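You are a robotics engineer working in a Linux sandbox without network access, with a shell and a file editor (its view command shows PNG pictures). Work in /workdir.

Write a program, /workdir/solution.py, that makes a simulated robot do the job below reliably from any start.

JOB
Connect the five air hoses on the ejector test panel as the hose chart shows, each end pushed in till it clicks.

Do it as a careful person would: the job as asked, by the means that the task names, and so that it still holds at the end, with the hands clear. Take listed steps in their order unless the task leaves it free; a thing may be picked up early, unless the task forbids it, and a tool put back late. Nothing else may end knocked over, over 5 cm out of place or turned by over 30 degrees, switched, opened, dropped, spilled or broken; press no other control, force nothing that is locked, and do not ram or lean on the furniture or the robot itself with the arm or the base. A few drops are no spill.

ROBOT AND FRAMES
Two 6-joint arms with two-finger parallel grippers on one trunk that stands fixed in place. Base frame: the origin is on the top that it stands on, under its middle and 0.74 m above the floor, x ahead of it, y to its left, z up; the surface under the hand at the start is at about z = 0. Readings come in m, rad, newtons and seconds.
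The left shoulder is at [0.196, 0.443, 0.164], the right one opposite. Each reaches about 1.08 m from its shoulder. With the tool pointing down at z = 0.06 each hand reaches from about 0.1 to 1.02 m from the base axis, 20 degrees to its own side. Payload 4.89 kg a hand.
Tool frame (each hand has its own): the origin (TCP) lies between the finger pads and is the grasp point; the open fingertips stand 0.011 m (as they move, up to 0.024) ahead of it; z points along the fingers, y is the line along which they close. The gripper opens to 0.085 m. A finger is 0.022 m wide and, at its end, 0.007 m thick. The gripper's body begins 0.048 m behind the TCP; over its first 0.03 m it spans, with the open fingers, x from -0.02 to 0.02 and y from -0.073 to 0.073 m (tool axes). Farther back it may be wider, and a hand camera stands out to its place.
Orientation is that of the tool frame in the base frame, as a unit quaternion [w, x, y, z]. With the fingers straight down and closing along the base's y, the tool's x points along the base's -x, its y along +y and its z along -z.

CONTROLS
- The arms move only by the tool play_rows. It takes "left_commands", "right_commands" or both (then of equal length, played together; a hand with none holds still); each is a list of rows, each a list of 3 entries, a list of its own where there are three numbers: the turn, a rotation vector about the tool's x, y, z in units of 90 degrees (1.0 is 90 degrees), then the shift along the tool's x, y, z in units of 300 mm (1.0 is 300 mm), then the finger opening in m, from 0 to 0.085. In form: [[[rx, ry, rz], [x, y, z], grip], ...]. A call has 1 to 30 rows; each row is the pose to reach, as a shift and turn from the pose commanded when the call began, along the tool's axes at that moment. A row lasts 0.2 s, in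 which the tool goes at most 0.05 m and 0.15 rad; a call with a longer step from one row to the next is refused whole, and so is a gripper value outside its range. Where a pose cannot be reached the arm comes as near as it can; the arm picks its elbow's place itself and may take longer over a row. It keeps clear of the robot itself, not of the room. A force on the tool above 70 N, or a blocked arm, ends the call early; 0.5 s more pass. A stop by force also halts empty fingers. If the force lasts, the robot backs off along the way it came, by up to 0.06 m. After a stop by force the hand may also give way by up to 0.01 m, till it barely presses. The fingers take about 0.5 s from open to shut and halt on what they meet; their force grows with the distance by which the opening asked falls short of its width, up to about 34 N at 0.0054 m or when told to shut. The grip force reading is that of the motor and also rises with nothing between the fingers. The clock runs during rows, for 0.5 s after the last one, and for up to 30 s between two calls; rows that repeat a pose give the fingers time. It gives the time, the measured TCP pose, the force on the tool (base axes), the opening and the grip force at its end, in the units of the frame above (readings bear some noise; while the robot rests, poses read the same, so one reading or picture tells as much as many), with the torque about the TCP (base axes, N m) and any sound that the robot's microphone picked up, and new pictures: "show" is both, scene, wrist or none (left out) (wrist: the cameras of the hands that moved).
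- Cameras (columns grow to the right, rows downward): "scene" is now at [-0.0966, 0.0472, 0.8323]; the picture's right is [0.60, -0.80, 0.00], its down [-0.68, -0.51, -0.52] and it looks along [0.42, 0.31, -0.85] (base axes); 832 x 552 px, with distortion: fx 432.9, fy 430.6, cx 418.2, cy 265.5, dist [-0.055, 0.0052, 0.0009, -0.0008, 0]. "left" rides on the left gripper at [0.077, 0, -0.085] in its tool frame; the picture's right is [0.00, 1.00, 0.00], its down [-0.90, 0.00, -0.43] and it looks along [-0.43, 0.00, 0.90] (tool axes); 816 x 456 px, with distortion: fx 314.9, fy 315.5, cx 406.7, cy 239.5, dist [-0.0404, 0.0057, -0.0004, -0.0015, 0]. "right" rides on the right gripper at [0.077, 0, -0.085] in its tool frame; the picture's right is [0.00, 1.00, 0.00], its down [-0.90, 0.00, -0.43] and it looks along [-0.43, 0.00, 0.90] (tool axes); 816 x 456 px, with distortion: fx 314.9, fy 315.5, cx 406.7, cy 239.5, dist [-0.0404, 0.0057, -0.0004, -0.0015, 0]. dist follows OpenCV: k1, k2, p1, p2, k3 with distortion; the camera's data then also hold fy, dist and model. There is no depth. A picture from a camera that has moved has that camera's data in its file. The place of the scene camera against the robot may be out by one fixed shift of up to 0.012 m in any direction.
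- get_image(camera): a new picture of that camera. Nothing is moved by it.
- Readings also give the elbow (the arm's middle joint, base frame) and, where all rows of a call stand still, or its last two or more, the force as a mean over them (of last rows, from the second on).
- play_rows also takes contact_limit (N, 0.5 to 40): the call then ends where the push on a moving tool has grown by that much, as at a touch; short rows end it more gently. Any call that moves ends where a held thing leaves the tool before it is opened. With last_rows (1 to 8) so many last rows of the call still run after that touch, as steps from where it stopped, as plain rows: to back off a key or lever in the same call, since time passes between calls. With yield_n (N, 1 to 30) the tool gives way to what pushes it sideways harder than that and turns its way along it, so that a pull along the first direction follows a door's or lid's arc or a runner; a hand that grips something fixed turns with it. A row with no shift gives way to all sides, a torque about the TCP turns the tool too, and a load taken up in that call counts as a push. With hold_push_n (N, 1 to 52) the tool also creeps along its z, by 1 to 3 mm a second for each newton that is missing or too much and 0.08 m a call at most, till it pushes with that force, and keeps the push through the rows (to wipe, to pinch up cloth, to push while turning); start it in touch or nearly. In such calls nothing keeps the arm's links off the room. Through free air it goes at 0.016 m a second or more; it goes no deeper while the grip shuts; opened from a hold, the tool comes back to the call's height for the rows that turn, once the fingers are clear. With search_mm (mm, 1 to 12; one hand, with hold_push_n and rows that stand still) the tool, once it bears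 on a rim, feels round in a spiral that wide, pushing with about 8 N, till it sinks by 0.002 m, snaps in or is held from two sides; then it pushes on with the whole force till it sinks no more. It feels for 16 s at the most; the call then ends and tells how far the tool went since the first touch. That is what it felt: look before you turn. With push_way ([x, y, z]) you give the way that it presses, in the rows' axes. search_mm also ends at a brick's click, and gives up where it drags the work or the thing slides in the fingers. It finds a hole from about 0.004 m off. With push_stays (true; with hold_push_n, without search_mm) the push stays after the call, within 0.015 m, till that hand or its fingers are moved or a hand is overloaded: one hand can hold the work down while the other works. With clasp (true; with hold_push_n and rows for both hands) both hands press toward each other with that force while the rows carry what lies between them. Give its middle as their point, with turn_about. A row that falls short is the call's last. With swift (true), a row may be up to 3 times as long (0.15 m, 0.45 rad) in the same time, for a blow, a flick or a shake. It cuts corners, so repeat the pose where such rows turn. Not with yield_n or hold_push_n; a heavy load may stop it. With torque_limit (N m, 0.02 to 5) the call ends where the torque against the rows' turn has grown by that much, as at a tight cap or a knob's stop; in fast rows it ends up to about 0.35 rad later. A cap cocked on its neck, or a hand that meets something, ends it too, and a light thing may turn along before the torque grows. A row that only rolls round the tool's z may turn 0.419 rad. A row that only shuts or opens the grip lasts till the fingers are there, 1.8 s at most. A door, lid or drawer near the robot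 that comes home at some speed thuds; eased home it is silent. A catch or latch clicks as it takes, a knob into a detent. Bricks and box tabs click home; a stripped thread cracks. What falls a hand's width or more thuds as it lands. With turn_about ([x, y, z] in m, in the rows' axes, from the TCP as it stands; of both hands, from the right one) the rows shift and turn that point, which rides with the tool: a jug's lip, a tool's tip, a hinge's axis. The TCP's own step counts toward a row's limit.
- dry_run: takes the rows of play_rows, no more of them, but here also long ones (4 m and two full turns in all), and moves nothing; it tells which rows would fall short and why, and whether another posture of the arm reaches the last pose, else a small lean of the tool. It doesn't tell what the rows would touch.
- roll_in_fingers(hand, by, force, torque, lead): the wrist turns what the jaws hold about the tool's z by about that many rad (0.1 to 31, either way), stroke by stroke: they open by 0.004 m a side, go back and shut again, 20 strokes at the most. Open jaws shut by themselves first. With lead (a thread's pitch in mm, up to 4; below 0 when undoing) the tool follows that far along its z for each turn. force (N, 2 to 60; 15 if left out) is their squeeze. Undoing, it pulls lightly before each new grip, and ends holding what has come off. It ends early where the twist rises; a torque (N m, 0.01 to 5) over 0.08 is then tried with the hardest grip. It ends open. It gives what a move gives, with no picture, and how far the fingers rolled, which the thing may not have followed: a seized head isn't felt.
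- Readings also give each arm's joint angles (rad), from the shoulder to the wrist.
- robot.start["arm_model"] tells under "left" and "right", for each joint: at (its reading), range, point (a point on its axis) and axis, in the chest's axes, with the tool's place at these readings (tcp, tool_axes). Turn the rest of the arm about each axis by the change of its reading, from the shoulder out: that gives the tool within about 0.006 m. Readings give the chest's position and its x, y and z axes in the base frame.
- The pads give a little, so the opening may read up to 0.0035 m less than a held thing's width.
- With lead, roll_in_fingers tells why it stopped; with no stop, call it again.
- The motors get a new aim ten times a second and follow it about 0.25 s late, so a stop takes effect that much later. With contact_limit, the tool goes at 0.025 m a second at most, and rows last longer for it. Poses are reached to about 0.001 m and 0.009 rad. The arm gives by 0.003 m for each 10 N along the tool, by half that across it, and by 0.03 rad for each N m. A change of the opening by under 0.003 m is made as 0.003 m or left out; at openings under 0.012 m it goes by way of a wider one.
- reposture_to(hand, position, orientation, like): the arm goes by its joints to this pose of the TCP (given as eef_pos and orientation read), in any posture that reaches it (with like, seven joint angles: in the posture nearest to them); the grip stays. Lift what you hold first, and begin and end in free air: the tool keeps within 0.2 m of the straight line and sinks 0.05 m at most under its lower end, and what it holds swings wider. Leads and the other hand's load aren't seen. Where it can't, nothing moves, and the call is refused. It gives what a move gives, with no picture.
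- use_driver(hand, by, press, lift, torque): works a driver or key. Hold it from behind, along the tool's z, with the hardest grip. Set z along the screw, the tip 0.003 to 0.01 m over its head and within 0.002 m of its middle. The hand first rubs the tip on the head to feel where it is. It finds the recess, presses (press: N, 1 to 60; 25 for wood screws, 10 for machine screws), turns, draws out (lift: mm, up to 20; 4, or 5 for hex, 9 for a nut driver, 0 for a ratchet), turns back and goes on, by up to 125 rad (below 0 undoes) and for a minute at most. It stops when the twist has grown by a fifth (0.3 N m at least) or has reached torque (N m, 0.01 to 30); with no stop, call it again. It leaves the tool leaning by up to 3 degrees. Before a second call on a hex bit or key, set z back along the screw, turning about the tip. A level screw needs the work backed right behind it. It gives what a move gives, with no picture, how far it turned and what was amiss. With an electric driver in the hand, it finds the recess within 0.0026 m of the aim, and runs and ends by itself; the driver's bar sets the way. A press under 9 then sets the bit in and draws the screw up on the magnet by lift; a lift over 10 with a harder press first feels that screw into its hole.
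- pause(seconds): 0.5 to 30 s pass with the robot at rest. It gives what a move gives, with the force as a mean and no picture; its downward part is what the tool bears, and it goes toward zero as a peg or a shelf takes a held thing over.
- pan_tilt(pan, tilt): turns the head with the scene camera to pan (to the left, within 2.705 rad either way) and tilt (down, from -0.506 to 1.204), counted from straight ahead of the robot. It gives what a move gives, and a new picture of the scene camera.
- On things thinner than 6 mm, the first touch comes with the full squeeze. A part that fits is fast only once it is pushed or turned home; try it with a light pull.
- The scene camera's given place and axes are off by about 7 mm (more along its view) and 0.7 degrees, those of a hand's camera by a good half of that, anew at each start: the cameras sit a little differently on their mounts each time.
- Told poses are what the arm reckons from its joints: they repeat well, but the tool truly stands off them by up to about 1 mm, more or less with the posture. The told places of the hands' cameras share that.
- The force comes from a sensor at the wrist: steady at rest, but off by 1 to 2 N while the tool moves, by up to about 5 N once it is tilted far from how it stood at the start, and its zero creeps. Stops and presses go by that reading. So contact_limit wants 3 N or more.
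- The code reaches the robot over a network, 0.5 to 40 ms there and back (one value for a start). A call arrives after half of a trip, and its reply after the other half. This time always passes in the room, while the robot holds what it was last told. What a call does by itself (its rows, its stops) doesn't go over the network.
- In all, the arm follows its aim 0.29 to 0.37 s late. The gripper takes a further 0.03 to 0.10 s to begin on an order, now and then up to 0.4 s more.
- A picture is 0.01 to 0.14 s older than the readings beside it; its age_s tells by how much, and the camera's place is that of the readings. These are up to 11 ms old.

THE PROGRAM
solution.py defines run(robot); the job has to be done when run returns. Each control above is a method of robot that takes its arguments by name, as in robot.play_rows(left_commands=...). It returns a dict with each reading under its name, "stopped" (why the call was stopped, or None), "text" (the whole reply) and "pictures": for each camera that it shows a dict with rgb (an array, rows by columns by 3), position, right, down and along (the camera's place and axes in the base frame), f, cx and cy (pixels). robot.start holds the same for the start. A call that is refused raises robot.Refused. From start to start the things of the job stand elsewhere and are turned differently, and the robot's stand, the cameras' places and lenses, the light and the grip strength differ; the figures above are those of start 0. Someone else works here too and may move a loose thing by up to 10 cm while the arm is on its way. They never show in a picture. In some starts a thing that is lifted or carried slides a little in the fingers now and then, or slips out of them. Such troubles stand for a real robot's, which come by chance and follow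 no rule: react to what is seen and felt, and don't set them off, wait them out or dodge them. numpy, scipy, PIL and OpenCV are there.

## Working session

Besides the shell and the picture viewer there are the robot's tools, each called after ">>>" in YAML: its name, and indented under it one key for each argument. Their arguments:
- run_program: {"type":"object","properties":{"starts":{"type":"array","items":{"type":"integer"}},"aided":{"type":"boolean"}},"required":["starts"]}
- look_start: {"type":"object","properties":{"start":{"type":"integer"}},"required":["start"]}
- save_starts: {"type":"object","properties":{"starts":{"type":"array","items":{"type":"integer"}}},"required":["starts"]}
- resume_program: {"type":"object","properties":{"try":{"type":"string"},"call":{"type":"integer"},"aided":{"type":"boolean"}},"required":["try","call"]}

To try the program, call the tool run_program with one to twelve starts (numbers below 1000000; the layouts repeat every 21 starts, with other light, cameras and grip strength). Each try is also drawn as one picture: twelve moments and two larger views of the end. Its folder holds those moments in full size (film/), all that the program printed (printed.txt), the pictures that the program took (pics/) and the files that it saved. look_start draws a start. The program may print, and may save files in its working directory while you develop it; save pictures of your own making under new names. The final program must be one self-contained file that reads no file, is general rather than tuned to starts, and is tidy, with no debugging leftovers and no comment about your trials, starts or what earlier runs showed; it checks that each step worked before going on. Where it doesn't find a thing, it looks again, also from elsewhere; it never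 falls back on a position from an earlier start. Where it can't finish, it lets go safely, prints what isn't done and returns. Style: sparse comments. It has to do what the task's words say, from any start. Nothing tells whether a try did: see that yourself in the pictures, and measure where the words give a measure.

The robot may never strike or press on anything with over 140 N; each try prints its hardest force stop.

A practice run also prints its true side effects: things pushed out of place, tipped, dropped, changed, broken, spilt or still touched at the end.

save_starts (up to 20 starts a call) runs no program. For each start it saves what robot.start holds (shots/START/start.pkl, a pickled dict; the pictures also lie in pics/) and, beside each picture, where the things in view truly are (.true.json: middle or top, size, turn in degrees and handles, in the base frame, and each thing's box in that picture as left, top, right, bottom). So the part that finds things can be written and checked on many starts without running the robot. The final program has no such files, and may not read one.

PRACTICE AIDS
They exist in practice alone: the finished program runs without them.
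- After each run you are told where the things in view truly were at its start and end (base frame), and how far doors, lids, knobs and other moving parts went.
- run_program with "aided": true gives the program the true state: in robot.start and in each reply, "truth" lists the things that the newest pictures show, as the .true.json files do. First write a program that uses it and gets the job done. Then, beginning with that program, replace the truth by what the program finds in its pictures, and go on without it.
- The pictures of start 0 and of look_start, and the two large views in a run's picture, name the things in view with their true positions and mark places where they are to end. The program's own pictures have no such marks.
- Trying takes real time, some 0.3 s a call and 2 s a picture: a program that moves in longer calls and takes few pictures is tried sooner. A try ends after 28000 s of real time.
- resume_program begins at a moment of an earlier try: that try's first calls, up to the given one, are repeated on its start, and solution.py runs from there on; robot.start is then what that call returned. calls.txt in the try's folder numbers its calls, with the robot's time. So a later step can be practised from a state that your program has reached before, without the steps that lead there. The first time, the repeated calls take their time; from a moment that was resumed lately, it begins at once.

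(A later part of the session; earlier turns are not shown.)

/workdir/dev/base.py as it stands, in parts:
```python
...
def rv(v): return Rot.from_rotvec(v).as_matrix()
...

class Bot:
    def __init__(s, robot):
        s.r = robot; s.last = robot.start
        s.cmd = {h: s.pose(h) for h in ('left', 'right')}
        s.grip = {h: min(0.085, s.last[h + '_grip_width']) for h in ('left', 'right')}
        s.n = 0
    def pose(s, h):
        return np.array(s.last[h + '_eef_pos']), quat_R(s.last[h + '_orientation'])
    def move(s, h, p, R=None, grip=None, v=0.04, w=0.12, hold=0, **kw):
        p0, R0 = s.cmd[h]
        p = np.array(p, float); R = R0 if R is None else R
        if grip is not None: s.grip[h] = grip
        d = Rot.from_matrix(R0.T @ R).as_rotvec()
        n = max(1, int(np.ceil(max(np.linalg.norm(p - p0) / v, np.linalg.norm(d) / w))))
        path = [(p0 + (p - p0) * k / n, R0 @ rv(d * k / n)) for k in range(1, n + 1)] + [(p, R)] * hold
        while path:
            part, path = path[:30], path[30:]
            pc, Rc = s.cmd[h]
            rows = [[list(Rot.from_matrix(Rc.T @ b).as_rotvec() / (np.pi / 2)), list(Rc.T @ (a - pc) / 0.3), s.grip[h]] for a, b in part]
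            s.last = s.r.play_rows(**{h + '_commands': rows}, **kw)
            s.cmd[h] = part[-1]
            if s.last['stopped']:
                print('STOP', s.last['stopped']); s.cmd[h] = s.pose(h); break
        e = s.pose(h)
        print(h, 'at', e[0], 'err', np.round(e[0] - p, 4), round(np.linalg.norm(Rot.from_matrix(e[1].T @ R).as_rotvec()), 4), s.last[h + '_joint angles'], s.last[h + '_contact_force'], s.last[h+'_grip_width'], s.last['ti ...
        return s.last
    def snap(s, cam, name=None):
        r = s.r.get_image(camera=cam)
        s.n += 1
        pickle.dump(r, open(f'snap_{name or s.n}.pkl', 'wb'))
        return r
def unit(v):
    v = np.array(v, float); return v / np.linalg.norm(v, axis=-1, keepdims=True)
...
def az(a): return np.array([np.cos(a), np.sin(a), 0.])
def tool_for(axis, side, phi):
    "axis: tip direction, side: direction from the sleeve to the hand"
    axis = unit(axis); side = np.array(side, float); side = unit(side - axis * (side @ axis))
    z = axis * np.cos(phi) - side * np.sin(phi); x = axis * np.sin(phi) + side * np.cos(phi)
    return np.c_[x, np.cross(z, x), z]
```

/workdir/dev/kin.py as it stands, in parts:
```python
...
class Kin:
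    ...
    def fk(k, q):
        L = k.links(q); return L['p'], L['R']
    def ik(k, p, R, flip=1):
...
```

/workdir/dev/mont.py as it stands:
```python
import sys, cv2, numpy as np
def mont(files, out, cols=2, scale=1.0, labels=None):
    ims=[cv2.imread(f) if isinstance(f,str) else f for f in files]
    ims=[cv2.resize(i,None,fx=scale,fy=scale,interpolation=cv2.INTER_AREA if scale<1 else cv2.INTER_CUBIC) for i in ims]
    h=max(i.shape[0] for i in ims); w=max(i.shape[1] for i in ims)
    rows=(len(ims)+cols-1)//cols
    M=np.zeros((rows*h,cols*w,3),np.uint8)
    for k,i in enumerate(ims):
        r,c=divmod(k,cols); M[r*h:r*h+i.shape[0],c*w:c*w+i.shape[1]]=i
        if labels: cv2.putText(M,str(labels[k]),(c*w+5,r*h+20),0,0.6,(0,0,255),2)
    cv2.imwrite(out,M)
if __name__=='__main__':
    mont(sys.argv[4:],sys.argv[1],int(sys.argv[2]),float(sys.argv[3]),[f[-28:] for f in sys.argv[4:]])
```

```bash
cd /workdir; cat >> dev/base.py <<'E'
def joints(b, h):
    q = b.last[h + '_joint angles']; return np.array(q[:2] + q[3:])
def follow(s, h, path, **kw):
    while path:
        part, path = path[:30], path[30:]
        pc, Rc = s.cmd[h]
        rows = [[list(Rot.from_matrix(Rc.T @ b).as_rotvec() / (np.pi / 2)), list(Rc.T @ (a - pc) / 0.3), s.grip[h]] for a, b in part]
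        s.last = s.r.play_rows(**{h + '_commands': rows}, **kw)
        s.cmd[h] = part[-1]
        if s.last['stopped']:
            print('STOP', s.last['stopped']); s.cmd[h] = s.pose(h); break
def jmove(b, h, p, R, n=None):
    k = Kin(h); q0 = joints(b, h); q1 = k.ik(np.array(p, float), R)
    n = n or int(np.ceil(np.abs(q1 - q0).sum() / 0.12)) + 2
    follow(b, h, [k.fk(q0 + (q1 - q0) * i / n) for i in range(1, n + 1)][:-1] + [(np.array(p, float), R)])
    print('jmove', h, np.round(joints(b, h) - q1, 3), b.last['time_s'])
def ends(r, name):
    return [(t['centre'], t.get('yaw'), t.get('tilt')) for t in r['truth'] if t['name'] == name]
UP = np.array([0, 0, 1.])
def look_R(direction, upv=UP):
    d = unit(direction); dn = unit(upv - d * (upv @ d))
    z = d * 0.9026 - dn * 0.4305; x = -d * 0.4305 - dn * 0.9026
    return np.c_[x, np.cross(z, x), z]
def look_pose(eye, at):
    R = look_R(np.array(at, float) - eye, -UP)
    return np.array(eye, float) - R @ np.array([0.077, 0, -0.085]), R
E
cat dev/kin.py dev/base.py > solution.py; cat >> solution.py <<'E'
def run(robot):
    b = Bot(robot)
    phi = np.radians(35)
    b.move('right', [0.4, -0.1, 0.3])
    p, R = look_pose([0.38, -0.12, 0.28], [0.3, 0.4, 0.1]); print(p, Kin('right').ik(p, R))
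    jmove(b, 'right', p, R)
    c = np.array([0.179, 0.244, 0.0065]); t = az(np.pi - 0.175)
    R = tool_for(t, UP, phi)
    corner = c - t * 0.0 - UP * 0.0055
    p = corner - R[:, 2] * 0.024 + R[:, 0] * 0.011
    b.grip['left'] = 0.028
    b.move('left', [0.33, 0.55, 0.3])
    jmove(b, 'left', p + UP * 0.2, R)
    b.move('left', p + UP * 0.02)
    b.move('left', p, v=0.005, contact_limit=5)
    b.move('left', b.cmd['left'][0], grip=0, hold=2)
    b.snap('left')
    b.move('left', p + UP * 0.2 + [0.08, 0.1, 0])
    q = np.array([0.3, 0.35, 0.25])
    b.move('left', q, tool_for(-UP, t, phi), hold=5)
    def see(tag):
        r = b.snap('right'); print(tag, ends(r, 'yellow hose end'))
    see('upright')
    for a in [4.0, 4.7, 5.5, 6.1]:
        b.move('left', q, tool_for(-UP, az(a), phi), hold=5)
        see(a)
    robot.pause(seconds=5); see('wait')
    for k in [-0.3, 0, 0.3, 0]:
        b.move('left', q, rv([k, 0, 0]) @ tool_for(-UP, az(6.1), phi), hold=8)
        see(k)
        robot.pause(seconds=5); see('wait')
E
```

```text
(no output)
```

>>> run_program:
  starts: [0]
  aided: true

```text
start 0: the program ran to its end; ended at 80 s after 38 calls; force stops 0; side effects: hose yellow two b end0 is still touched; picture: runs/005_start0/film.png
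truly, at the start (base frame, m): black hose middle [0.442, 0.795, 0.004]; black hose end middle [0.309, 0.78, 0.007], turned -82.0 degrees; black hose end middle [0.575, 0.816, 0.007], turned -82.0 degrees; blue hose middle [0.296, 0.665, 0.004]; blue hose end middle [0.163, 0.687, 0.006], turned -98.0 degrees; blue hose end middle [0.429, 0.649, 0.006], turned -98.0 degrees; yellow hose middle [0.45, 0.725, 0.004]; yellow hose end middle [0.316, 0.721, 0.007], turned -87.0 degrees; yellow hose end middle [0.584, 0.735, 0.007], turned -87.0 degrees; blue hose middle [0.377, 0.142, 0.004]; blue hose end middle [0.243, 0.138, 0.006], turned -87.0 degrees; blue hose end middle [0.511, 0.152, 0.006], turned -87.0 degrees; yellow hose middle [0.31, 0.217, 0.004]; yellow hose end middle [0.179, 0.244, 0.007], turned -100.0 degrees; yellow hose end middle [0.443, 0.195, 0.007], turned -100.0 degrees; yellow cloth middle [0.344, -0.137, 0.021], its own corners [[0.382, -0.096, 0.055], [0.292, -0.062, 0.03], [0.294, -0.196, 0.005], [0.382, -0.23, 0.014]], 29% lying open
truly, at the end (base frame, m): black hose middle [0.442, 0.795, 0.004]; black hose end middle [0.309, 0.78, 0.007], turned -82.0 degrees; black hose end middle [0.575, 0.816, 0.007], turned -82.0 degrees; blue hose middle [0.296, 0.665, 0.004]; blue hose end middle [0.163, 0.687, 0.006], turned -98.0 degrees; blue hose end middle [0.429, 0.649, 0.006], turned -98.0 degrees; yellow hose middle [0.45, 0.725, 0.004]; yellow hose end middle [0.316, 0.721, 0.007], turned -87.0 degrees; yellow hose end middle [0.584, 0.735, 0.007], turned -87.0 degrees; blue hose middle [0.377, 0.142, 0.004]; blue hose end middle [0.243, 0.138, 0.006], turned -87.0 degrees; blue hose end middle [0.511, 0.152, 0.006], turned -87.0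 degrees; yellow hose middle [0.255, 0.43, 0.254]; yellow hose end middle [0.281, 0.353, 0.235], turned 76.0 degrees; yellow hose end middle [0.222, 0.506, 0.162], turned -29.0 degrees; yellow cloth middle [0.344, -0.137, 0.021], its own corners [[0.382, -0.096, 0.055], [0.292, -0.062, 0.03], [0.294, -0.196, 0.005], [0.382, -0.23, 0.014]], 29% lying open

left at [0.2979 0.3489 0.2476] err [-0.0021 -0.0011 -0.0024] 0.1209 [0.108, -0.206, 0.0, 2.012, 1.183, 1.948, 2.566] [0.6, -1.2, 3.4] 0.0128 40.0
5.5 [([0.316, 0.721, 0.007], -87.0, 90), ([0.584, 0.735, 0.007], -87.0, 90), ([0.285, 0.361, 0.236], 42.0, 6), ([0.311, 0.526, 0.181], -54.0, 29)]
left at [0.2982 0.3486 0.2481] err [-0.0018 -0.0014 -0.0019] 0.1246 [-0.084, -0.164, 0.0, 1.965, 1.086, 1.749, 2.937] [1.7, -0.7, 3.4] 0.0128 42.7
6.1 [([0.316, 0.721, 0.007], -87.0, 90), ([0.584, 0.735, 0.007], -87.0, 90), ([0.281, 0.352, 0.236], 76.0, 6), ([0.2, 0.494, 0.183], -11.0, 29)]
wait [([0.316, 0.721, 0.007], -87.0, 90), ([0.584, 0.735, 0.007], -87.0, 90), ([0.281, 0.352, 0.236], 76.0, 6), ([0.207, 0.498, 0.182], -17.0, 29)]
left at [0.2979 0.3494 0.2475] err [-0.0021 -0.0006 -0.0025] 0.1197 [-0.243, -0.194, 0.0, 1.986, 1.065, 1.606, 2.656] [1.6, -0.2, 2.6] 0.0128 51.0
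-0.3 [([0.316, 0.721, 0.007], -87.0, 90), ([0.584, 0.735, 0.007], -87.0, 90), ([0.281, 0.349, 0.235], 77.0, 17), ([0.241, 0.512, 0.154], -44.0, 24)]
wait [([0.316, 0.721, 0.007], -87.0, 90), ([0.584, 0.735, 0.007], -87.0, 90), ([0.281, 0.349, 0.235], 77.0, 17), ([0.239, 0.512, 0.155], -43.0, 25)]
left at [0.2979 0.3489 0.2473] err [-0.0021 -0.0011 -0.0027] 0.1164 [-0.086, -0.168, 0.0, 1.97, 1.093, 1.749, 2.934] [1.4, -0.8, 3.2] 0.0128 59.4
0 [([0.316, 0.721, 0.007], -87.0, 90), ([0.584, 0.735, 0.007], -87.0, 90), ([0.281, 0.352, 0.236], 76.0, 6), ([0.204, 0.496, 0.178], -15.0, 28)]
wait [([0.316, 0.721, 0.007], -87.0, 90), ([0.584, 0.735, 0.007], -87.0, 90), ([0.281, 0.352, 0.236], 76.0, 6), ([0.204, 0.496, 0.178], -15.0, 28)]
left at [0.2977 0.3515 0.2476] err [-0.0023  0.0015 -0.0024] 0.1826 [-0.021, -0.145, 0.0, 1.963, 1.086, 1.824, 3.063] [1.1, -1.4, 3.4] 0.0128 66.0
0.3 [([0.316, 0.721, 0.007], -87.0, 90), ([0.584, 0.735, 0.007], -87.0, 90), ([0.281, 0.357, 0.237], 74.0, 11), ([0.17, 0.475, 0.191], 12.0, 31)]
wait [([0.316, 0.721, 0.007], -87.0, 90), ([0.584, 0.735, 0.007], -87.0, 90), ([0.281, 0.357, 0.237], 74.0, 11), ([0.168, 0.468, 0.185], 17.0, 29)]
left at [0.298  0.3517 0.2473] err [-0.002   0.0017 -0.0027] 0.1868 [-0.175, -0.188, 0.0, 1.981, 1.084, 1.676, 2.768] [1.1, -0.8, 2.7] 0.0128 74.3
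0 [([0.316, 0.721, 0.007], -87.0, 90), ([0.584, 0.735, 0.007], -87.0, 90), ([0.281, 0.353, 0.235], 76.0, 10), ([0.234, 0.51, 0.161], -35.0, 25)]
wait [([0.316, 0.721, 0.007], -87.0, 90), ([0.584, 0.735, 0.007], -87.0, 90), ([0.281, 0.353, 0.235], 76.0, 10), ([0.222, 0.506, 0.162], -29.0, 26)]
```

```bash
cd /workdir; d=$(ls -d runs/* | tail -1); cut -c1-250 $d/printed.txt;  python3 dev/mont.py dev/m1.png 3 0.6 $(ls $d/pics/*.png | grep -v 000_)
```

```text
right at [ 0.4004 -0.1006  0.3   ] err [ 0.0004 -0.0006  0.    ] 0.0045 [0.461, -0.101, 0.0, 1.787, 1.688, 1.567, 0.461] [0.6, -0.6, 0.3] 0.0852 1.5
[ 0.36581286 -0.02778359  0.21329856] [ 0.0591807   0.43320924  2.01547352 -0.01500588  0.1483145  -0.88749355]
jmove right [-0.001 -0.011  0.006  0.022 -0.003  0.03 ] 12.5
left at [0.3301 0.5495 0.3001] err [ 0.0001 -0.0005  0.0001] 0.0028 [-0.909, -0.553, 0.0, 2.082, 1.527, 1.571, -0.909] [-0.4, 0.2, -0.2] 0.028 14.5
jmove left [0.003 0.002 0.001 0.002 0.002 0.004] 20.7
left at [0.1917 0.2421 0.0428] err [-0.0004  0.0004 -0.001 ] 0.0062 [0.227, 0.194, 0.0, 2.325, 1.553, 1.531, 0.031] [1.5, -1.1, 4.3] 0.028 22.3
left at [0.1919 0.242  0.0233] err [-0.0002  0.0003 -0.0005] 0.0042 [0.227, 0.243, 0.0, 2.342, 1.625, 1.531, 0.031] [1.4, -1.2, 4.8] 0.028 23.9
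left at [0.1919 0.242  0.0234] err [-0.0002  0.0003 -0.0004] 0.0042 [0.227, 0.243, 0.0, 2.342, 1.625, 1.531, 0.031] [1.6, -1.3, 5.3] 0.0128 25.3
left at [0.2718 0.3418 0.2235] err [-0.0003  0.0001 -0.0003] 0.0029 [-0.051, -0.051, 0.0, 2.0, 1.0, 1.758, -0.129] [1.5, -1.3, 3.5] 0.0128 27.3
left at [0.2978 0.3495 0.2474] err [-0.0022 -0.0005 -0.0026] 0.1204 [-1.019, -1.375, 0.0, 2.426, 1.25, 1.121, -1.148] [-0.6, -0.8, -3.4] 0.0128 30.7
upright [([0.316, 0.721, 0.007], -87.0, 90), ([0.584, 0.735, 0.007], -87.0, 90), ([0.312, 0.347, 0.232], -103.0, 7), ([0.478, 0.286, 0.183], -119.0, 31)]
left at [0.2974 0.3488 0.2474] err [-0.0026 -0.0012 -0.0026] 0.1173 [0.241, -0.716, 0.0, 2.417, 1.892, 2.098, 1.014] [-0.3, -1.5, -0.9] 0.0128 34.2
4.0 [([0.316, 0.721, 0.007], -87.0, 90), ([0.584, 0.735, 0.007], -87.0, 90), ([0.307, 0.361, 0.233], -44.0, 7), ([0.477, 0.399, 0.179], -107.0, 29)]
left at [0.2974 0.3486 0.2473] err [-0.0026 -0.0014 -0.0027] 0.1218 [0.283, -0.41, 0.0, 2.194, 1.478, 2.147, 1.892] [0.0, -2.2, 1.7] 0.0128 37.0
4.7 [([0.316, 0.721, 0.007], -87.0, 90), ([0.584, 0.735, 0.007], -87.0, 90), ([0.296, 0.365, 0.234], -4.0, 7), ([0.421, 0.482, 0.177], -86.0, 28)]
left at [0.2979 0.3489 0.2476] err [-0.0021 -0.0011 -0.0024] 0.1209 [0.108, -0.206, 0.0, 2.012, 1.183, 1.948, 2.566] [0.6, -1.2, 3.4] 0.0128 40.0
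5.5 [([0.316, 0.721, 0.007], -87.0, 90), ([0.584, 0.735, 0.007], -87.0, 90), ([0.285, 0.361, 0.236], 42.0, 6), ([0.311, 0.526, 0.181], -54.0, 29)]
left at [0.2982 0.3486 0.2481] err [-0.0018 -0.0014 -0.0019] 0.1246 [-0.084, -0.164, 0.0, 1.965, 1.086, 1.749, 2.937] [1.7, -0.7, 3.4] 0.0128 42.7
6.1 [([0.316, 0.721, 0.007], -87.0, 90), ([0.584, 0.735, 0.007], -87.0, 90), ([0.281, 0.352, 0.236], 76.0, 6), ([0.2, 0.494, 0.183], -11.0, 29)]
wait [([0.316, 0.721, 0.007], -87.0, 90), ([0.584, 0.735, 0.007], -87.0, 90), ([0.281, 0.352, 0.236], 76.0, 6), ([0.207, 0.498, 0.182], -17.0, 29)]
left at [0.2979 0.3494 0.2475] err [-0.0021 -0.0006 -0.0025] 0.1197 [-0.243, -0.194, 0.0, 1.986, 1.065, 1.606, 2.656] [1.6, -0.2, 2.6] 0.0128 51.0
-0.3 [([0.316, 0.721, 0.007], -87.0, 90), ([0.584, 0.735, 0.007], -87.0, 90), ([0.281, 0.349, 0.235], 77.0, 17), ([0.241, 0.512, 0.154], -44.0, 24)]
wait [([0.316, 0.721, 0.007], -87.0, 90), ([0.584, 0.735, 0.007], -87.0, 90), ([0.281, 0.349, 0.235], 77.0, 17), ([0.239, 0.512, 0.155], -43.0, 25)]
left at [0.2979 0.3489 0.2473] err [-0.0021 -0.0011 -0.0027] 0.1164 [-0.086, -0.168, 0.0, 1.97, 1.093, 1.749, 2.934] [1.4, -0.8, 3.2] 0.0128 59.4
0 [([0.316, 0.721, 0.007], -87.0, 90), ([0.584, 0.735, 0.007], -87.0, 90), ([0.281, 0.352, 0.236], 76.0, 6), ([0.204, 0.496, 0.178], -15.0, 28)]
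wait [([0.316, 0.721, 0.007], -87.0, 90), ([0.584, 0.735, 0.007], -87.0, 90), ([0.281, 0.352, 0.236], 76.0, 6), ([0.204, 0.496, 0.178], -15.0, 28)]
left at [0.2977 0.3515 0.2476] err [-0.0023  0.0015 -0.0024] 0.1826 [-0.021, -0.145, 0.0, 1.963, 1.086, 1.824, 3.063] [1.1, -1.4, 3.4] 0.0128 66.0
0.3 [([0.316, 0.721, 0.007], -87.0, 90), ([0.584, 0.735, 0.007], -87.0, 90), ([0.281, 0.357, 0.237], 74.0, 11), ([0.17, 0.475, 0.191], 12.0, 31)]
wait [([0.316, 0.721, 0.007], -87.0, 90), ([0.584, 0.735, 0.007], -87.0, 90), ([0.281, 0.357, 0.237], 74.0, 11), ([0.168, 0.468, 0.185], 17.0, 29)]
left at [0.298  0.3517 0.2473] err [-0.002   0.0017 -0.0027] 0.1868 [-0.175, -0.188, 0.0, 1.981, 1.084, 1.676, 2.768] [1.1, -0.8, 2.7] 0.0128 74.3
0 [([0.316, 0.721, 0.007], -87.0, 90), ([0.584, 0.735, 0.007], -87.0, 90), ([0.281, 0.353, 0.235], 76.0, 10), ([0.234, 0.51, 0.161], -35.0, 25)]
wait [([0.316, 0.721, 0.007], -87.0, 90), ([0.584, 0.735, 0.007], -87.0, 90), ([0.281, 0.353, 0.235], 76.0, 10), ([0.222, 0.506, 0.162], -29.0, 26)]
```

View /workdir/dev/m1.png

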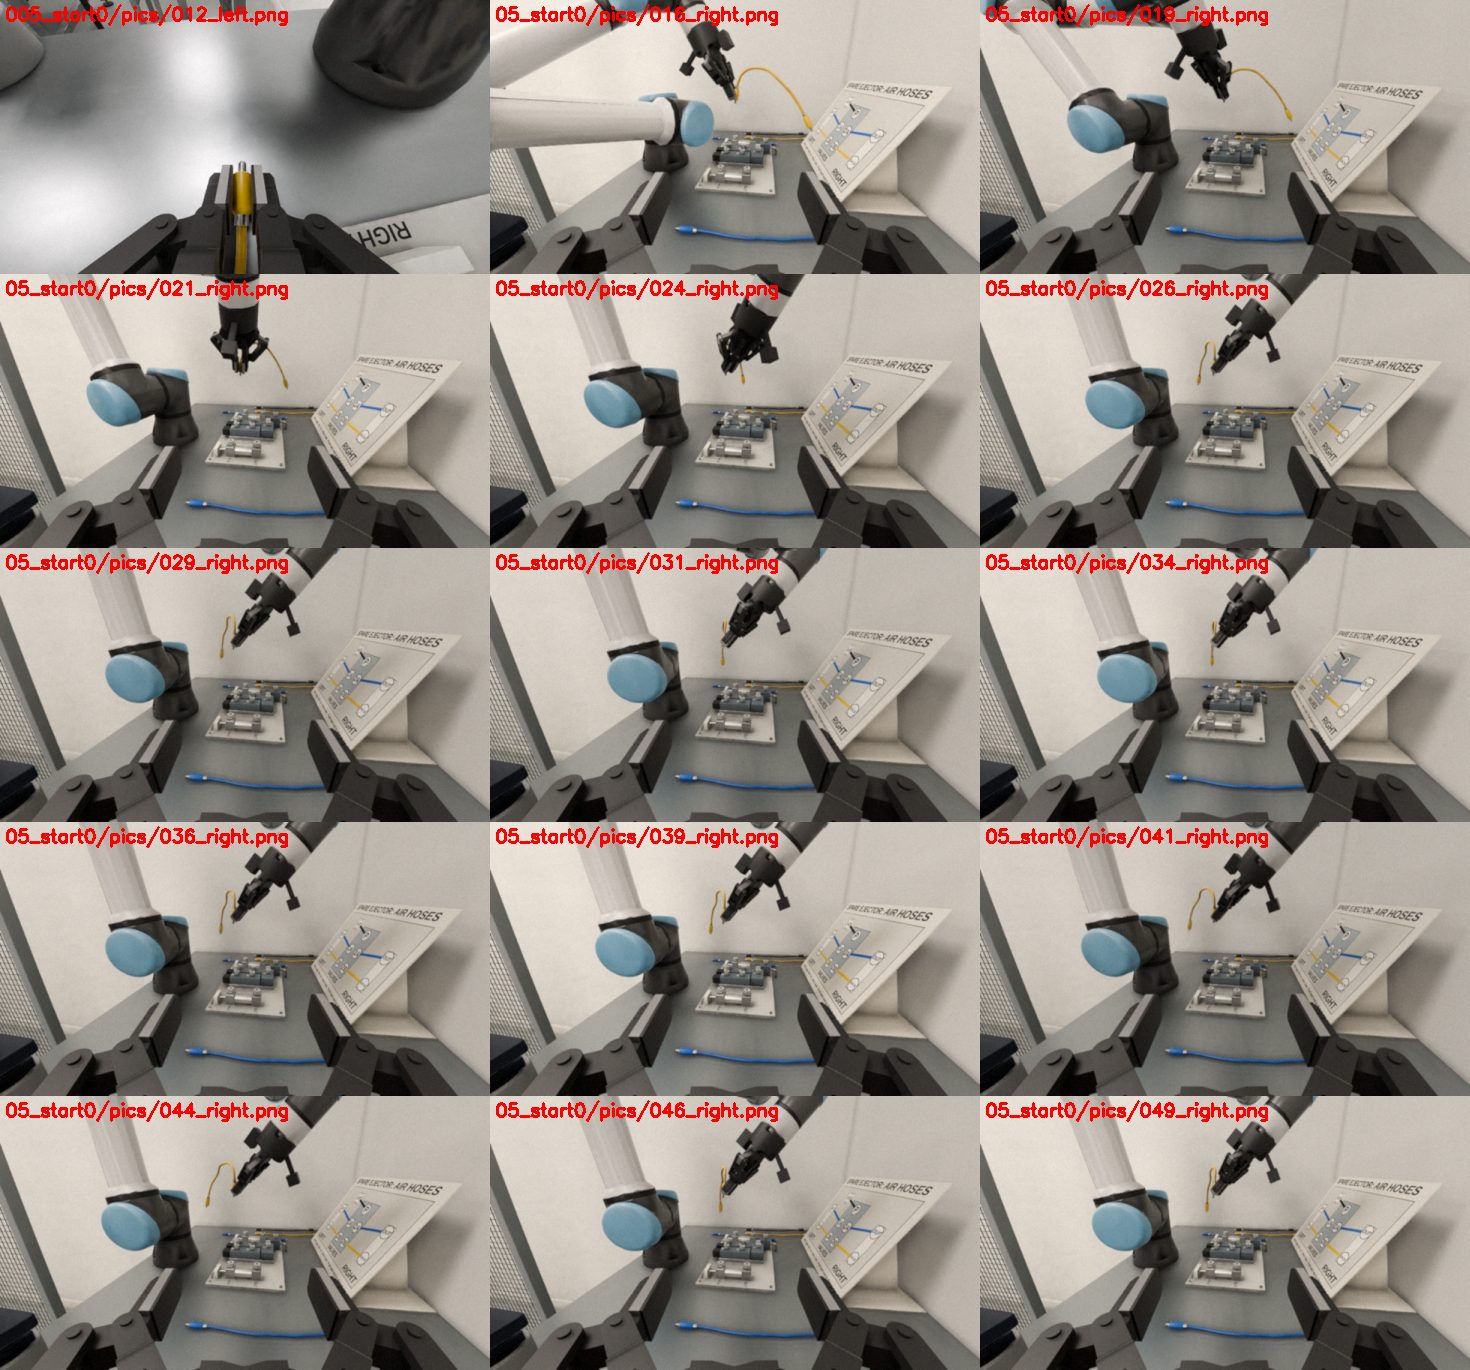

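```bash
cd /workdir; python3 - <<'E'
s=open('dev/base.py').read()
s=s.replace("""        print(h, 'at', e[0],""","""        if np.linalg.norm(Rot.from_matrix(e[1].T @ s.cmd[h][1]).as_rotvec()) > 0.03: s.cmd[h] = e
        if not QUIET: print(h, 'at', e[0],""").replace("class Bot:","QUIET = True\nclass Bot:")
open('dev/base.py','w').write(s)
E
cat dev/kin.py dev/base.py > solution.py; cat >> solution.py <<'E'
def run(robot):
    b = Bot(robot)
    phi = np.radians(35)
    b.move('right', [0.4, -0.1, 0.3])
    p, R = look_pose([0.42, 0.1, 0.2], [0.3, 0.42, 0.06]); print(p, Kin('right').ik(p, R))
    p0, R0 = look_pose([0.42, -0.1, 0.25], [0.3, 0.42, 0.06])
    jmove(b, 'right', p0, R0)
    c = np.array([0.179, 0.244, 0.0065]); t = az(np.pi - 0.175)
    R = tool_for(t, UP, phi)
    corner = c - t * 0.005 - UP * 0.005
    pg = corner - R[:, 2] * 0.024 + R[:, 0] * 0.011
    tip = R.T @ (c + t * 0.018 - pg)
    b.grip['left'] = 0.028
    b.move('left', [0.33, 0.55, 0.3])
    jmove(b, 'left', pg + UP * 0.2, R)
    b.move('left', pg + UP * 0.02)
    b.move('left', pg, v=0.005, contact_limit=5)
    b.move('left', b.cmd['left'][0], grip=0, hold=2)
    b.snap('left')
    b.move('left', pg + UP * 0.25 + [0.08, 0.1, 0])
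    R = tool_for(-UP, az(-0.7), phi)
    port = np.array([0.2707, 0.428, 0.060])
    jmove(b, 'left', port + UP * 0.15 - R @ tip, R)
    b.move('right', p, R0)
    b.move('left', port + UP * 0.01 - R @ tip, R, hold=3)
    def see(tag):
        r = b.snap('right'); print(tag, ends(r, 'yellow hose end'))
    see('hover'); b.snap('left')
    f0 = np.array(b.last['left_mean force'])
    for k in range(-2, 22):
        r = b.move('left', port - UP * 0.001 * k - R @ tip, R, hold=2)
        extra = {x: y for x, y in r.items() if 'sound' in x or 'hear' in x}
        f = np.array(r['left_mean force']) - f0
        print(k, np.round((b.pose('left')[0] + b.pose('left')[1] @ tip - port) * 1000, 1), np.round(f, 1), extra)
        if extra: print(r['text'])
        if f[2] > 40: break
    see('in'); b.snap('left')
    b.move('left', b.pose('left')[0], R, hold=2)
    b.move('left', b.cmd['left'][0], R, grip=0.028, hold=2)
    b.move('left', b.cmd['left'][0] - R[:, 2] * 0.06 + R[:, 0] * 0.02, R, hold=2)
    b.move('left', b.cmd['left'][0] + UP * 0.1, R, hold=2)
    see('free')
    robot.pause(seconds=5); see('free')
E
```

```text
(no output)
```

>>> run_program:
  starts: [0]
  aided: true

```text
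start 0: the program ran to its end; ended at 79 s after 49 calls; force stops 0; side effects: none; picture: runs/006_start0/film.png
truly, at the start (base frame, m): black hose middle [0.442, 0.795, 0.004]; black hose end middle [0.309, 0.78, 0.007], turned -82.0 degrees; black hose end middle [0.575, 0.816, 0.007], turned -82.0 degrees; blue hose middle [0.296, 0.665, 0.004]; blue hose end middle [0.163, 0.687, 0.006], turned -98.0 degrees; blue hose end middle [0.429, 0.649, 0.006], turned -98.0 degrees; yellow hose middle [0.45, 0.725, 0.004]; yellow hose end middle [0.316, 0.721, 0.007], turned -87.0 degrees; yellow hose end middle [0.584, 0.735, 0.007], turned -87.0 degrees; blue hose middle [0.377, 0.142, 0.004]; blue hose end middle [0.243, 0.138, 0.006], turned -87.0 degrees; blue hose end middle [0.511, 0.152, 0.006], turned -87.0 degrees; yellow hose middle [0.31, 0.217, 0.004]; yellow hose end middle [0.179, 0.244, 0.007], turned -100.0 degrees; yellow hose end middle [0.443, 0.195, 0.007], turned -100.0 degrees; yellow cloth middle [0.344, -0.137, 0.021], its own corners [[0.382, -0.096, 0.055], [0.292, -0.062, 0.03], [0.294, -0.196, 0.005], [0.382, -0.23, 0.014]], 29% lying open
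truly, at the end (base frame, m): black hose middle [0.442, 0.795, 0.004]; black hose end middle [0.309, 0.78, 0.007], turned -82.0 degrees; black hose end middle [0.575, 0.816, 0.007], turned -82.0 degrees; blue hose middle [0.296, 0.665, 0.004]; blue hose end middle [0.163, 0.687, 0.006], turned -98.0 degrees; blue hose end middle [0.429, 0.649, 0.006], turned -98.0 degrees; yellow hose middle [0.45, 0.725, 0.004]; yellow hose end middle [0.316, 0.721, 0.007], turned -87.0 degrees; yellow hose end middle [0.584, 0.735, 0.007], turned -87.0 degrees; blue hose middle [0.377, 0.142, 0.004]; blue hose end middle [0.243, 0.138, 0.006], turned -87.0 degrees; blue hose end middle [0.511, 0.152, 0.006], turned -87.0 degrees; yellow hose middle [0.319, 0.495, 0.106]; yellow hose end middle [0.271, 0.429, 0.073], turned 49.0 degrees; yellow hose end middle [0.377, 0.571, 0.026], turned -122.0 degrees; yellow cloth middle [0.344, -0.137, 0.021], its own corners [[0.382, -0.096, 0.055], [0.292, -0.062, 0.03], [0.294, -0.196, 0.005], [0.382, -0.23, 0.014]], 29% lying open
[0.38868144 0.18351616 0.12789992] [ 0.49769037  1.09877498  1.49967741  4.55547099  0.14975145 -2.75928189]
jmove right [-0.    -0.     0.     0.003  0.     0.003] 11.9
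jmove left [-0.    -0.003  0.001  0.     0.002 -0.001] 20.1
jmove left [ 0.001 -0.     0.001  0.001  0.     0.002] 35.2
hover [([0.316, 0.721, 0.007], -87.0, 90), ([0.584, 0.735, 0.007], -87.0, 90), ([0.271, 0.428, 0.087], 49.0, 1), ([0.362, 0.573, 0.051], -112.0, 31)]
-2 [-0.2  0.2  1.8] [-0.3  0.1  0.4] {}
-1 [-0.1  0.2  0.8] [-0.5  0.3  0.6] {}
0 [-0.1  0.  -0.3] [-0.7  0.2  0.7] {}
1 [-0.3  0.3 -0.7] [-1.7  1.4  3.3] {}
2 [-0.7  0.5 -1.1] [-1.6  1.   3.9] {}
3 [-0.4  0.5 -1.6] [-2.   0.6  5.6] {}
4 [-0.3  0.4 -2.3] [-2.4  0.5  7.3] {}
5 [-0.6  0.3 -3.1] [-2.9  0.5  8.6] {}
6 [-0.6  0.4 -3.5] [-3.2  0.4 10.5] {}
7 [-0.6  0.4 -3.8] [-3.4  0.5 11.4] {}
8 [-0.6  0.4 -4.3] [-3.9  0.5 13.8] {}
9 [-0.3  0.3 -4.7] [-4.5  0.2 17. ] {}
10 [-0.3  0.3 -4.8] [-4.9  0.1 18.6] {}
11 [ 0.1 -0.1 -5.3] [-5.4 -0.4 21.6] {}
12 [ 0.2 -0.2 -5.8] [-5.6 -0.5 23.7] {}
13 [ 0.4 -0.1 -6.3] [-4.6 -2.4 24.1] {}
14 [ 0.5 -0.3 -7.9] [-4.2 -2.6 24.2] {}
15 [ 0.5 -0.3 -8.3] [-4.1 -2.4 24.3] {}
16 [ 0.6 -0.3 -9.6] [-4.  -2.5 24.4] {}
17 [  0.5  -0.3 -10.1] [-4.2 -2.5 24.4] {}
18 [  0.6  -0.4 -11.7] [-4.5 -2.7 24.2] {}
19 [  0.6  -0.5 -12.5] [-4.6 -2.8 23.6] {}
20 [  0.7  -0.8 -13.3] [-4.4 -3.1 23.3] {}
21 [  0.8  -0.6 -14.6] [-4.2 -3.  23.6] {}
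in [([0.316, 0.721, 0.007], -87.0, 90), ([0.584, 0.735, 0.007], -87.0, 90), ([0.271, 0.428, 0.073], 51.0, 7), ([0.371, 0.564, 0.026], -128.0, 31)]
free [([0.316, 0.721, 0.007], -87.0, 90), ([0.584, 0.735, 0.007], -87.0, 90), ([0.271, 0.429, 0.073], 49.0, 5), ([0.377, 0.571, 0.026], -122.0, 32)]
free [([0.316, 0.721, 0.007], -87.0, 90), ([0.584, 0.735, 0.007], -87.0, 90), ([0.271, 0.429, 0.073], 49.0, 5), ([0.377, 0.571, 0.026], -122.0, 32)]
```

```bash
cd /workdir; d=$(ls -d runs/* | tail -1); cut -c1-200 $d/printed.txt | head -24;  python3 dev/mont.py dev/m1.png 2 0.9 $(ls $d/pics/*.png | grep -v 000_ | tail -6)
```

```text
[0.38868144 0.18351616 0.12789992] [ 0.49769037  1.09877498  1.49967741  4.55547099  0.14975145 -2.75928189]
jmove right [-0.    -0.     0.     0.003  0.     0.003] 11.9
jmove left [-0.    -0.003  0.001  0.     0.002 -0.001] 20.1
jmove left [ 0.001 -0.     0.001  0.001  0.     0.002] 35.2
hover [([0.316, 0.721, 0.007], -87.0, 90), ([0.584, 0.735, 0.007], -87.0, 90), ([0.271, 0.428, 0.087], 49.0, 1), ([0.362, 0.573, 0.051], -112.0, 31)]
-2 [-0.2  0.2  1.8] [-0.3  0.1  0.4] {}
-1 [-0.1  0.2  0.8] [-0.5  0.3  0.6] {}
0 [-0.1  0.  -0.3] [-0.7  0.2  0.7] {}
1 [-0.3  0.3 -0.7] [-1.7  1.4  3.3] {}
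2 [-0.7  0.5 -1.1] [-1.6  1.   3.9] {}
3 [-0.4  0.5 -1.6] [-2.   0.6  5.6] {}
4 [-0.3  0.4 -2.3] [-2.4  0.5  7.3] {}
5 [-0.6  0.3 -3.1] [-2.9  0.5  8.6] {}
6 [-0.6  0.4 -3.5] [-3.2  0.4 10.5] {}
7 [-0.6  0.4 -3.8] [-3.4  0.5 11.4] {}
8 [-0.6  0.4 -4.3] [-3.9  0.5 13.8] {}
9 [-0.3  0.3 -4.7] [-4.5  0.2 17. ] {}
10 [-0.3  0.3 -4.8] [-4.9  0.1 18.6] {}
11 [ 0.1 -0.1 -5.3] [-5.4 -0.4 21.6] {}
12 [ 0.2 -0.2 -5.8] [-5.6 -0.5 23.7] {}
13 [ 0.4 -0.1 -6.3] [-4.6 -2.4 24.1] {}
14 [ 0.5 -0.3 -7.9] [-4.2 -2.6 24.2] {}
15 [ 0.5 -0.3 -8.3] [-4.1 -2.4 24.3] {}
16 [ 0.6 -0.3 -9.6] [-4.  -2.5 24.4] {}
```

View /workdir/dev/m1.png

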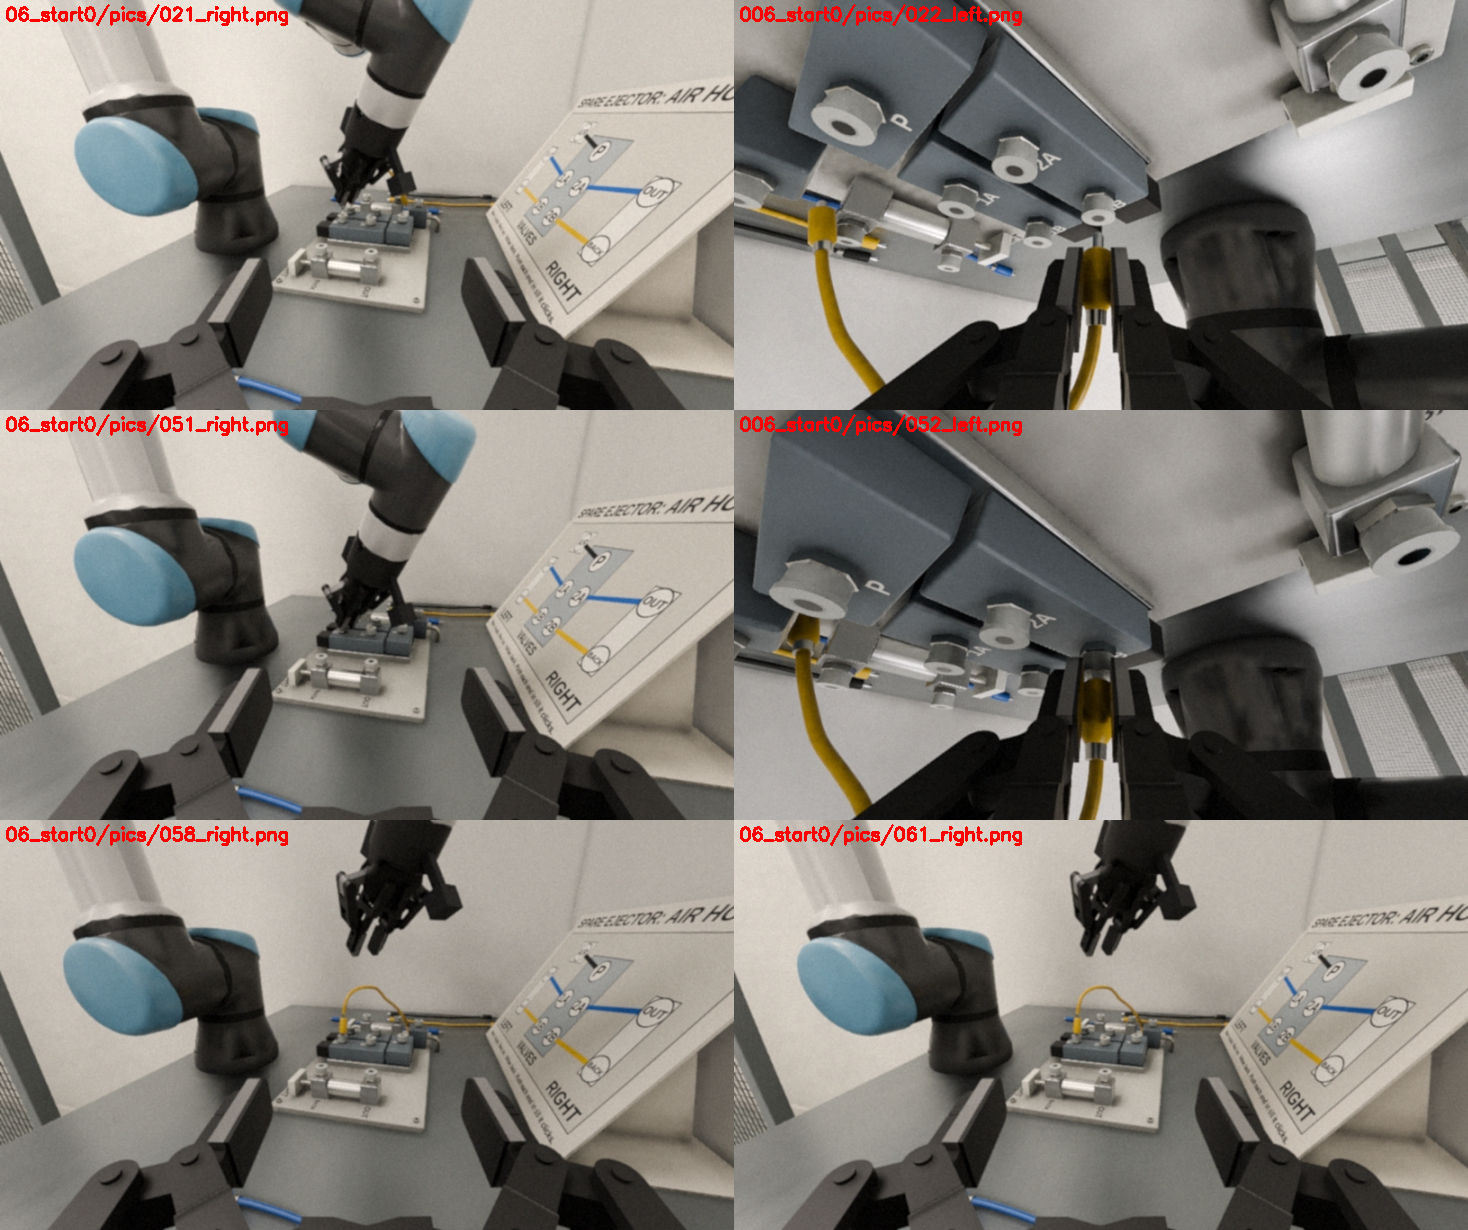

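```bash
cd /workdir; sed -n 12,24p runs/006_start0/calls.txt | tr '\n' ';'; cat dev/kin.py dev/base.py > solution.py; cat >> solution.py <<'E'
def odd(r):
    keys = ('time_s', 'left_', 'right_', 'chest', 'head', 'left joints', 'right joints')
    return [l for l in r['text'].split('\n') if not l.startswith(keys)]
def run(robot):
    b = Bot(robot); b.grip['left'] = 0
    phi = np.radians(35)
    c = np.array([0.179, 0.244, 0.0065]); t = az(np.pi - 0.175)
    R = tool_for(t, UP, phi)
    corner = c - t * 0.005 - UP * 0.005
    pg = corner - R[:, 2] * 0.024 + R[:, 0] * 0.011
    tip = R.T @ (c + t * 0.018 - pg)
    R = tool_for(-UP, az(-0.7), phi)
    port = np.array([0.2707, 0.428, 0.060])
    b.cmd['left'] = (port + UP * 0.01 - R @ tip, R)
    b.move('left', port + UP * 0.003 - R @ tip, R, hold=3)
    f0 = np.array(b.last['left_mean force'])
    def see(tag):
        r = b.snap('right'); print(tag, ends(r, 'yellow hose end')[2:])
    for k in list(range(0, 15, 1)) + [10, 7, 5, 4, 3, 2, 1, 0, -1, -2, -4, -6]:
        r = b.move('left', port - UP * 0.001 * k - R @ tip, R, hold=2)
        f = np.array(r['left_mean force']) - f0
        print(k, np.round((b.pose('left')[0] + b.pose('left')[1] @ tip - port) * 1000, 1), np.round(f, 1), r['left_grip_width'], odd(r))
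        if k in (5, 10, 14, -6): see(k); b.snap('left')
    print(r.keys())
E
```

```text
12 35.2 s play_rows;13 36.8 s play_rows;14 38.8 s play_rows;15 38.8 s get_image;16 38.8 s get_image;17 40.1 s play_rows;18 41.3 s play_rows;19 42.5 s play_rows;20 43.7 s play_rows;21 44.9 s play_rows;22 46.1 s play_rows;23 47.4 s play_rows;24 48.6 s play_rows;
```

>>> resume_program:
  try: "006_start0"
  call: 14
  aided: true

```text
start 0: the program ran to its end; ended at 73 s after 40 calls; force stops 0; side effects: hose yellow two b end0 is still touched; picture: runs/007_start0/film.png
truly, at the start (base frame, m): black hose middle [0.442, 0.795, 0.004]; black hose end middle [0.309, 0.78, 0.007], turned -82.0 degrees; black hose end middle [0.575, 0.816, 0.007], turned -82.0 degrees; blue hose middle [0.296, 0.665, 0.004]; blue hose end middle [0.163, 0.687, 0.006], turned -98.0 degrees; blue hose end middle [0.429, 0.649, 0.006], turned -98.0 degrees; yellow hose middle [0.45, 0.725, 0.004]; yellow hose end middle [0.316, 0.721, 0.007], turned -87.0 degrees; yellow hose end middle [0.584, 0.735, 0.007], turned -87.0 degrees; blue hose middle [0.377, 0.142, 0.004]; blue hose end middle [0.243, 0.138, 0.006], turned -87.0 degrees; blue hose end middle [0.511, 0.152, 0.006], turned -87.0 degrees; yellow hose middle [0.31, 0.217, 0.004]; yellow hose end middle [0.179, 0.244, 0.007], turned -100.0 degrees; yellow hose end middle [0.443, 0.195, 0.007], turned -100.0 degrees; yellow cloth middle [0.344, -0.137, 0.021], its own corners [[0.382, -0.096, 0.055], [0.292, -0.062, 0.03], [0.294, -0.196, 0.005], [0.382, -0.23, 0.014]], 29% lying open
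truly, at the end (base frame, m): black hose middle [0.442, 0.795, 0.004]; black hose end middle [0.309, 0.78, 0.007], turned -82.0 degrees; black hose end middle [0.575, 0.816, 0.007], turned -82.0 degrees; blue hose middle [0.296, 0.665, 0.004]; blue hose end middle [0.163, 0.687, 0.006], turned -98.0 degrees; blue hose end middle [0.429, 0.649, 0.006], turned -98.0 degrees; yellow hose middle [0.45, 0.725, 0.004]; yellow hose end middle [0.316, 0.721, 0.007], turned -87.0 degrees; yellow hose end middle [0.584, 0.735, 0.007], turned -87.0 degrees; blue hose middle [0.377, 0.142, 0.004]; blue hose end middle [0.243, 0.138, 0.006], turned -87.0 degrees; blue hose end middle [0.511, 0.152, 0.006], turned -87.0 degrees; yellow hose middle [0.319, 0.488, 0.114]; yellow hose end middle [0.271, 0.428, 0.086], turned 50.0 degrees; yellow hose end middle [0.369, 0.559, 0.026], turned -128.0 degrees; yellow cloth middle [0.344, -0.137, 0.021], its own corners [[0.382, -0.096, 0.055], [0.292, -0.062, 0.03], [0.294, -0.196, 0.005], [0.382, -0.23, 0.014]], 29% lying open
n something, up to 27 N']
10 [([0.271, 0.428, 0.073], 50.0, 4), ([0.371, 0.563, 0.026], -126.0, 31)]
11 [-0.   0.2 -5.1] [-4.9 -0.5 20.7] 0.0128 ['the right forearm leant on something, up to 27 N']
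12 [ 0.3 -0.1 -5.6] [-5.2 -0.7 23.3] 0.0128 ['the right forearm leant on something, up to 27 N']
13 [ 0.4 -0.1 -6. ] [-4.6 -2.4 23.8] 0.0128 ['the right forearm leant on something, up to 27 N']
14 [ 0.6 -0.3 -7.9] [-4.3 -2.5 23.8] 0.0132 ['the right forearm leant on something, up to 27 N']
14 [([0.272, 0.428, 0.073], 50.0, 7), ([0.371, 0.563, 0.026], -126.0, 31)]
10 [ 0.6 -0.4 -7.9] [-1.6 -1.9 11.3] 0.0132 ['the right forearm leant on something, up to 28 N']
10 [([0.271, 0.428, 0.073], 50.0, 6), ([0.371, 0.563, 0.026], -128.0, 31)]
7 [ 0.6 -0.4 -7.7] [-0.8  0.3  1.1] 0.0128 ['the right forearm leant on something, up to 29 N']
5 [ 0.5 -0.5 -6.2] [ 0.3 -0.1 -2.2] 0.0128 ['the right forearm leant on something, up to 28 N']
5 [([0.271, 0.428, 0.074], 50.0, 5), ([0.375, 0.57, 0.035], -126.0, 35)]
4 [ 0.7 -0.5 -3.6] [-0.6 -0.4  0.6] 0.0128 ['the right forearm leant on something, up to 28 N']
3 [ 0.6 -0.4 -3.3] [ 1.  -2.3  0.4] 0.0128 ['the right forearm leant on something, up to 28 N']
2 [ 0.5 -0.4 -2.3] [-0.  -0.5 -0.8] 0.0128 ['the right forearm leant on something, up to 28 N']
1 [-0.2  0.2 -1.5] [-0.3  0.  -1.1] 0.0128 ['the right forearm leant on something, up to 29 N']
0 [-0.2  0.4 -0.3] [-0.2  0.  -1.1] 0.0128 ['the right forearm leant on something, up to 28 N']
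-1 [-0.   0.5  0.5] [ 0.1  0.  -1.1] 0.0128 ['the right forearm leant on something, up to 28 N']
-2 [0.1 0.4 1.6] [-0.1 -0.1 -1. ] 0.0128 ['the right forearm leant on something, up to 28 N']
-4 [-0.5  0.4  3.4] [-0.4 -0.  -1. ] 0.0128 ['the right forearm leant on something, up to 28 N']
-6 [-0.1  0.4  5.4] [-0.4 -0.2 -1.2] 0.0128 ['the right forearm leant on something, up to 28 N']
-6 [([0.271, 0.428, 0.086], 50.0, 6), ([0.369, 0.559, 0.026], -128.0, 29)]
dict_keys(['stopped', 'text', 'time_s', 'left_eef_pos', 'left_orientation', 'left_contact_force', 'left_mean force', 'left_moment', 'left_grip_width', 'left_gripper_force', 'left_joint angles', 'left_elbow', 'right_eef_pos', 'right_orientation', 'right_contact_force', 'right_mean force', 'right_moment', 'right_grip_width', 'right_gripper_force', 'right_joint angles', 'right_elbow', "left joints allow a turn about the tool's z of", 'the right forearm leant on something, up to 28 N', 'chest position', 'chest axes', 'head pan, tilt', 'truth', 'pictures'])
```

```bash
cd /workdir; d=runs/007_start0; cut -c1-110 $d/printed.txt | head -14; ls $d/pics; python3 - <<'E'
import sys,glob,cv2; sys.path.insert(0,'dev')
from mont import mont
L=sorted(glob.glob('runs/007_start0/pics/*left.png'))[-6:]
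R=sorted(glob.glob('runs/006_start0/pics/*right.png'))[-1:]
mont([cv2.imread(f)[220:420,340:470] for f in L]+[cv2.resize(cv2.imread(f)[200:250,365:398],None,fx=4,fy=4,interpolation=cv2.INTER_CUBIC) for f in R],'dev/m1.png',7,2.2)
E
```

```text
0 [-0.3  0.  -0.2] [-0.2  0.1  0.1] 0.0128 ['the right forearm leant on something, up to 28 N']
1 [-0.5  0.3 -0.6] [-1.2  1.   2.5] 0.0128 ['the right forearm leant on something, up to 28 N']
2 [-0.2  0.4 -1. ] [-1.   0.7  3.4] 0.0128 ['the right forearm leant on something, up to 28 N']
3 [-0.4  0.4 -1.6] [-1.3  0.5  5.4] 0.0128 ['the right forearm leant on something, up to 28 N']
4 [-0.3  0.4 -2.3] [-1.8  0.5  7. ] 0.0128 ['the right forearm leant on something, up to 28 N']
5 [-0.4  0.4 -3.2] [-2.1  0.5  8.2] 0.0128 ['the right forearm leant on something, up to 27 N']
5 [([0.271, 0.428, 0.075], 50.0, 3), ([0.371, 0.563, 0.027], -124.0, 30)]
6 [-0.5  0.4 -3.6] [-2.5  0.5 10. ] 0.0128 ['the right forearm leant on something, up to 27 N']
7 [-0.3  0.4 -3.6] [-2.8  0.5 10.8] 0.0128 ['the right forearm leant on something, up to 27 N']
8 [-0.3  0.4 -4.1] [-3.3  0.4 13.3] 0.0128 ['the right forearm leant on something, up to 27 N']
9 [-0.3  0.4 -4.7] [-4.1  0.1 16.6] 0.0128 ['the right forearm leant on something, up to 27 N']
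10 [-0.3  0.4 -4.8] [-4.6  0.1 18. ] 0.0128 ['the right forearm leant on something, up to 27 N']
10 [([0.271, 0.428, 0.073], 50.0, 4), ([0.371, 0.563, 0.026], -126.0, 31)]
11 [-0.   0.2 -5.1] [-4.9 -0.5 20.7] 0.0128 ['the right forearm leant on something, up to 27 N']
030_right.json
030_right.png
031_left.json
031_left.png
038_right.json
038_right.png
039_left.json
039_left.png
045_right.json
045_right.png
046_left.json
046_left.png
048_right.json
048_right.png
049_left.json
049_left.png
053_right.json
053_right.png
054_left.json
054_left.png
065_right.json
065_right.png
066_left.json
066_left.png
```

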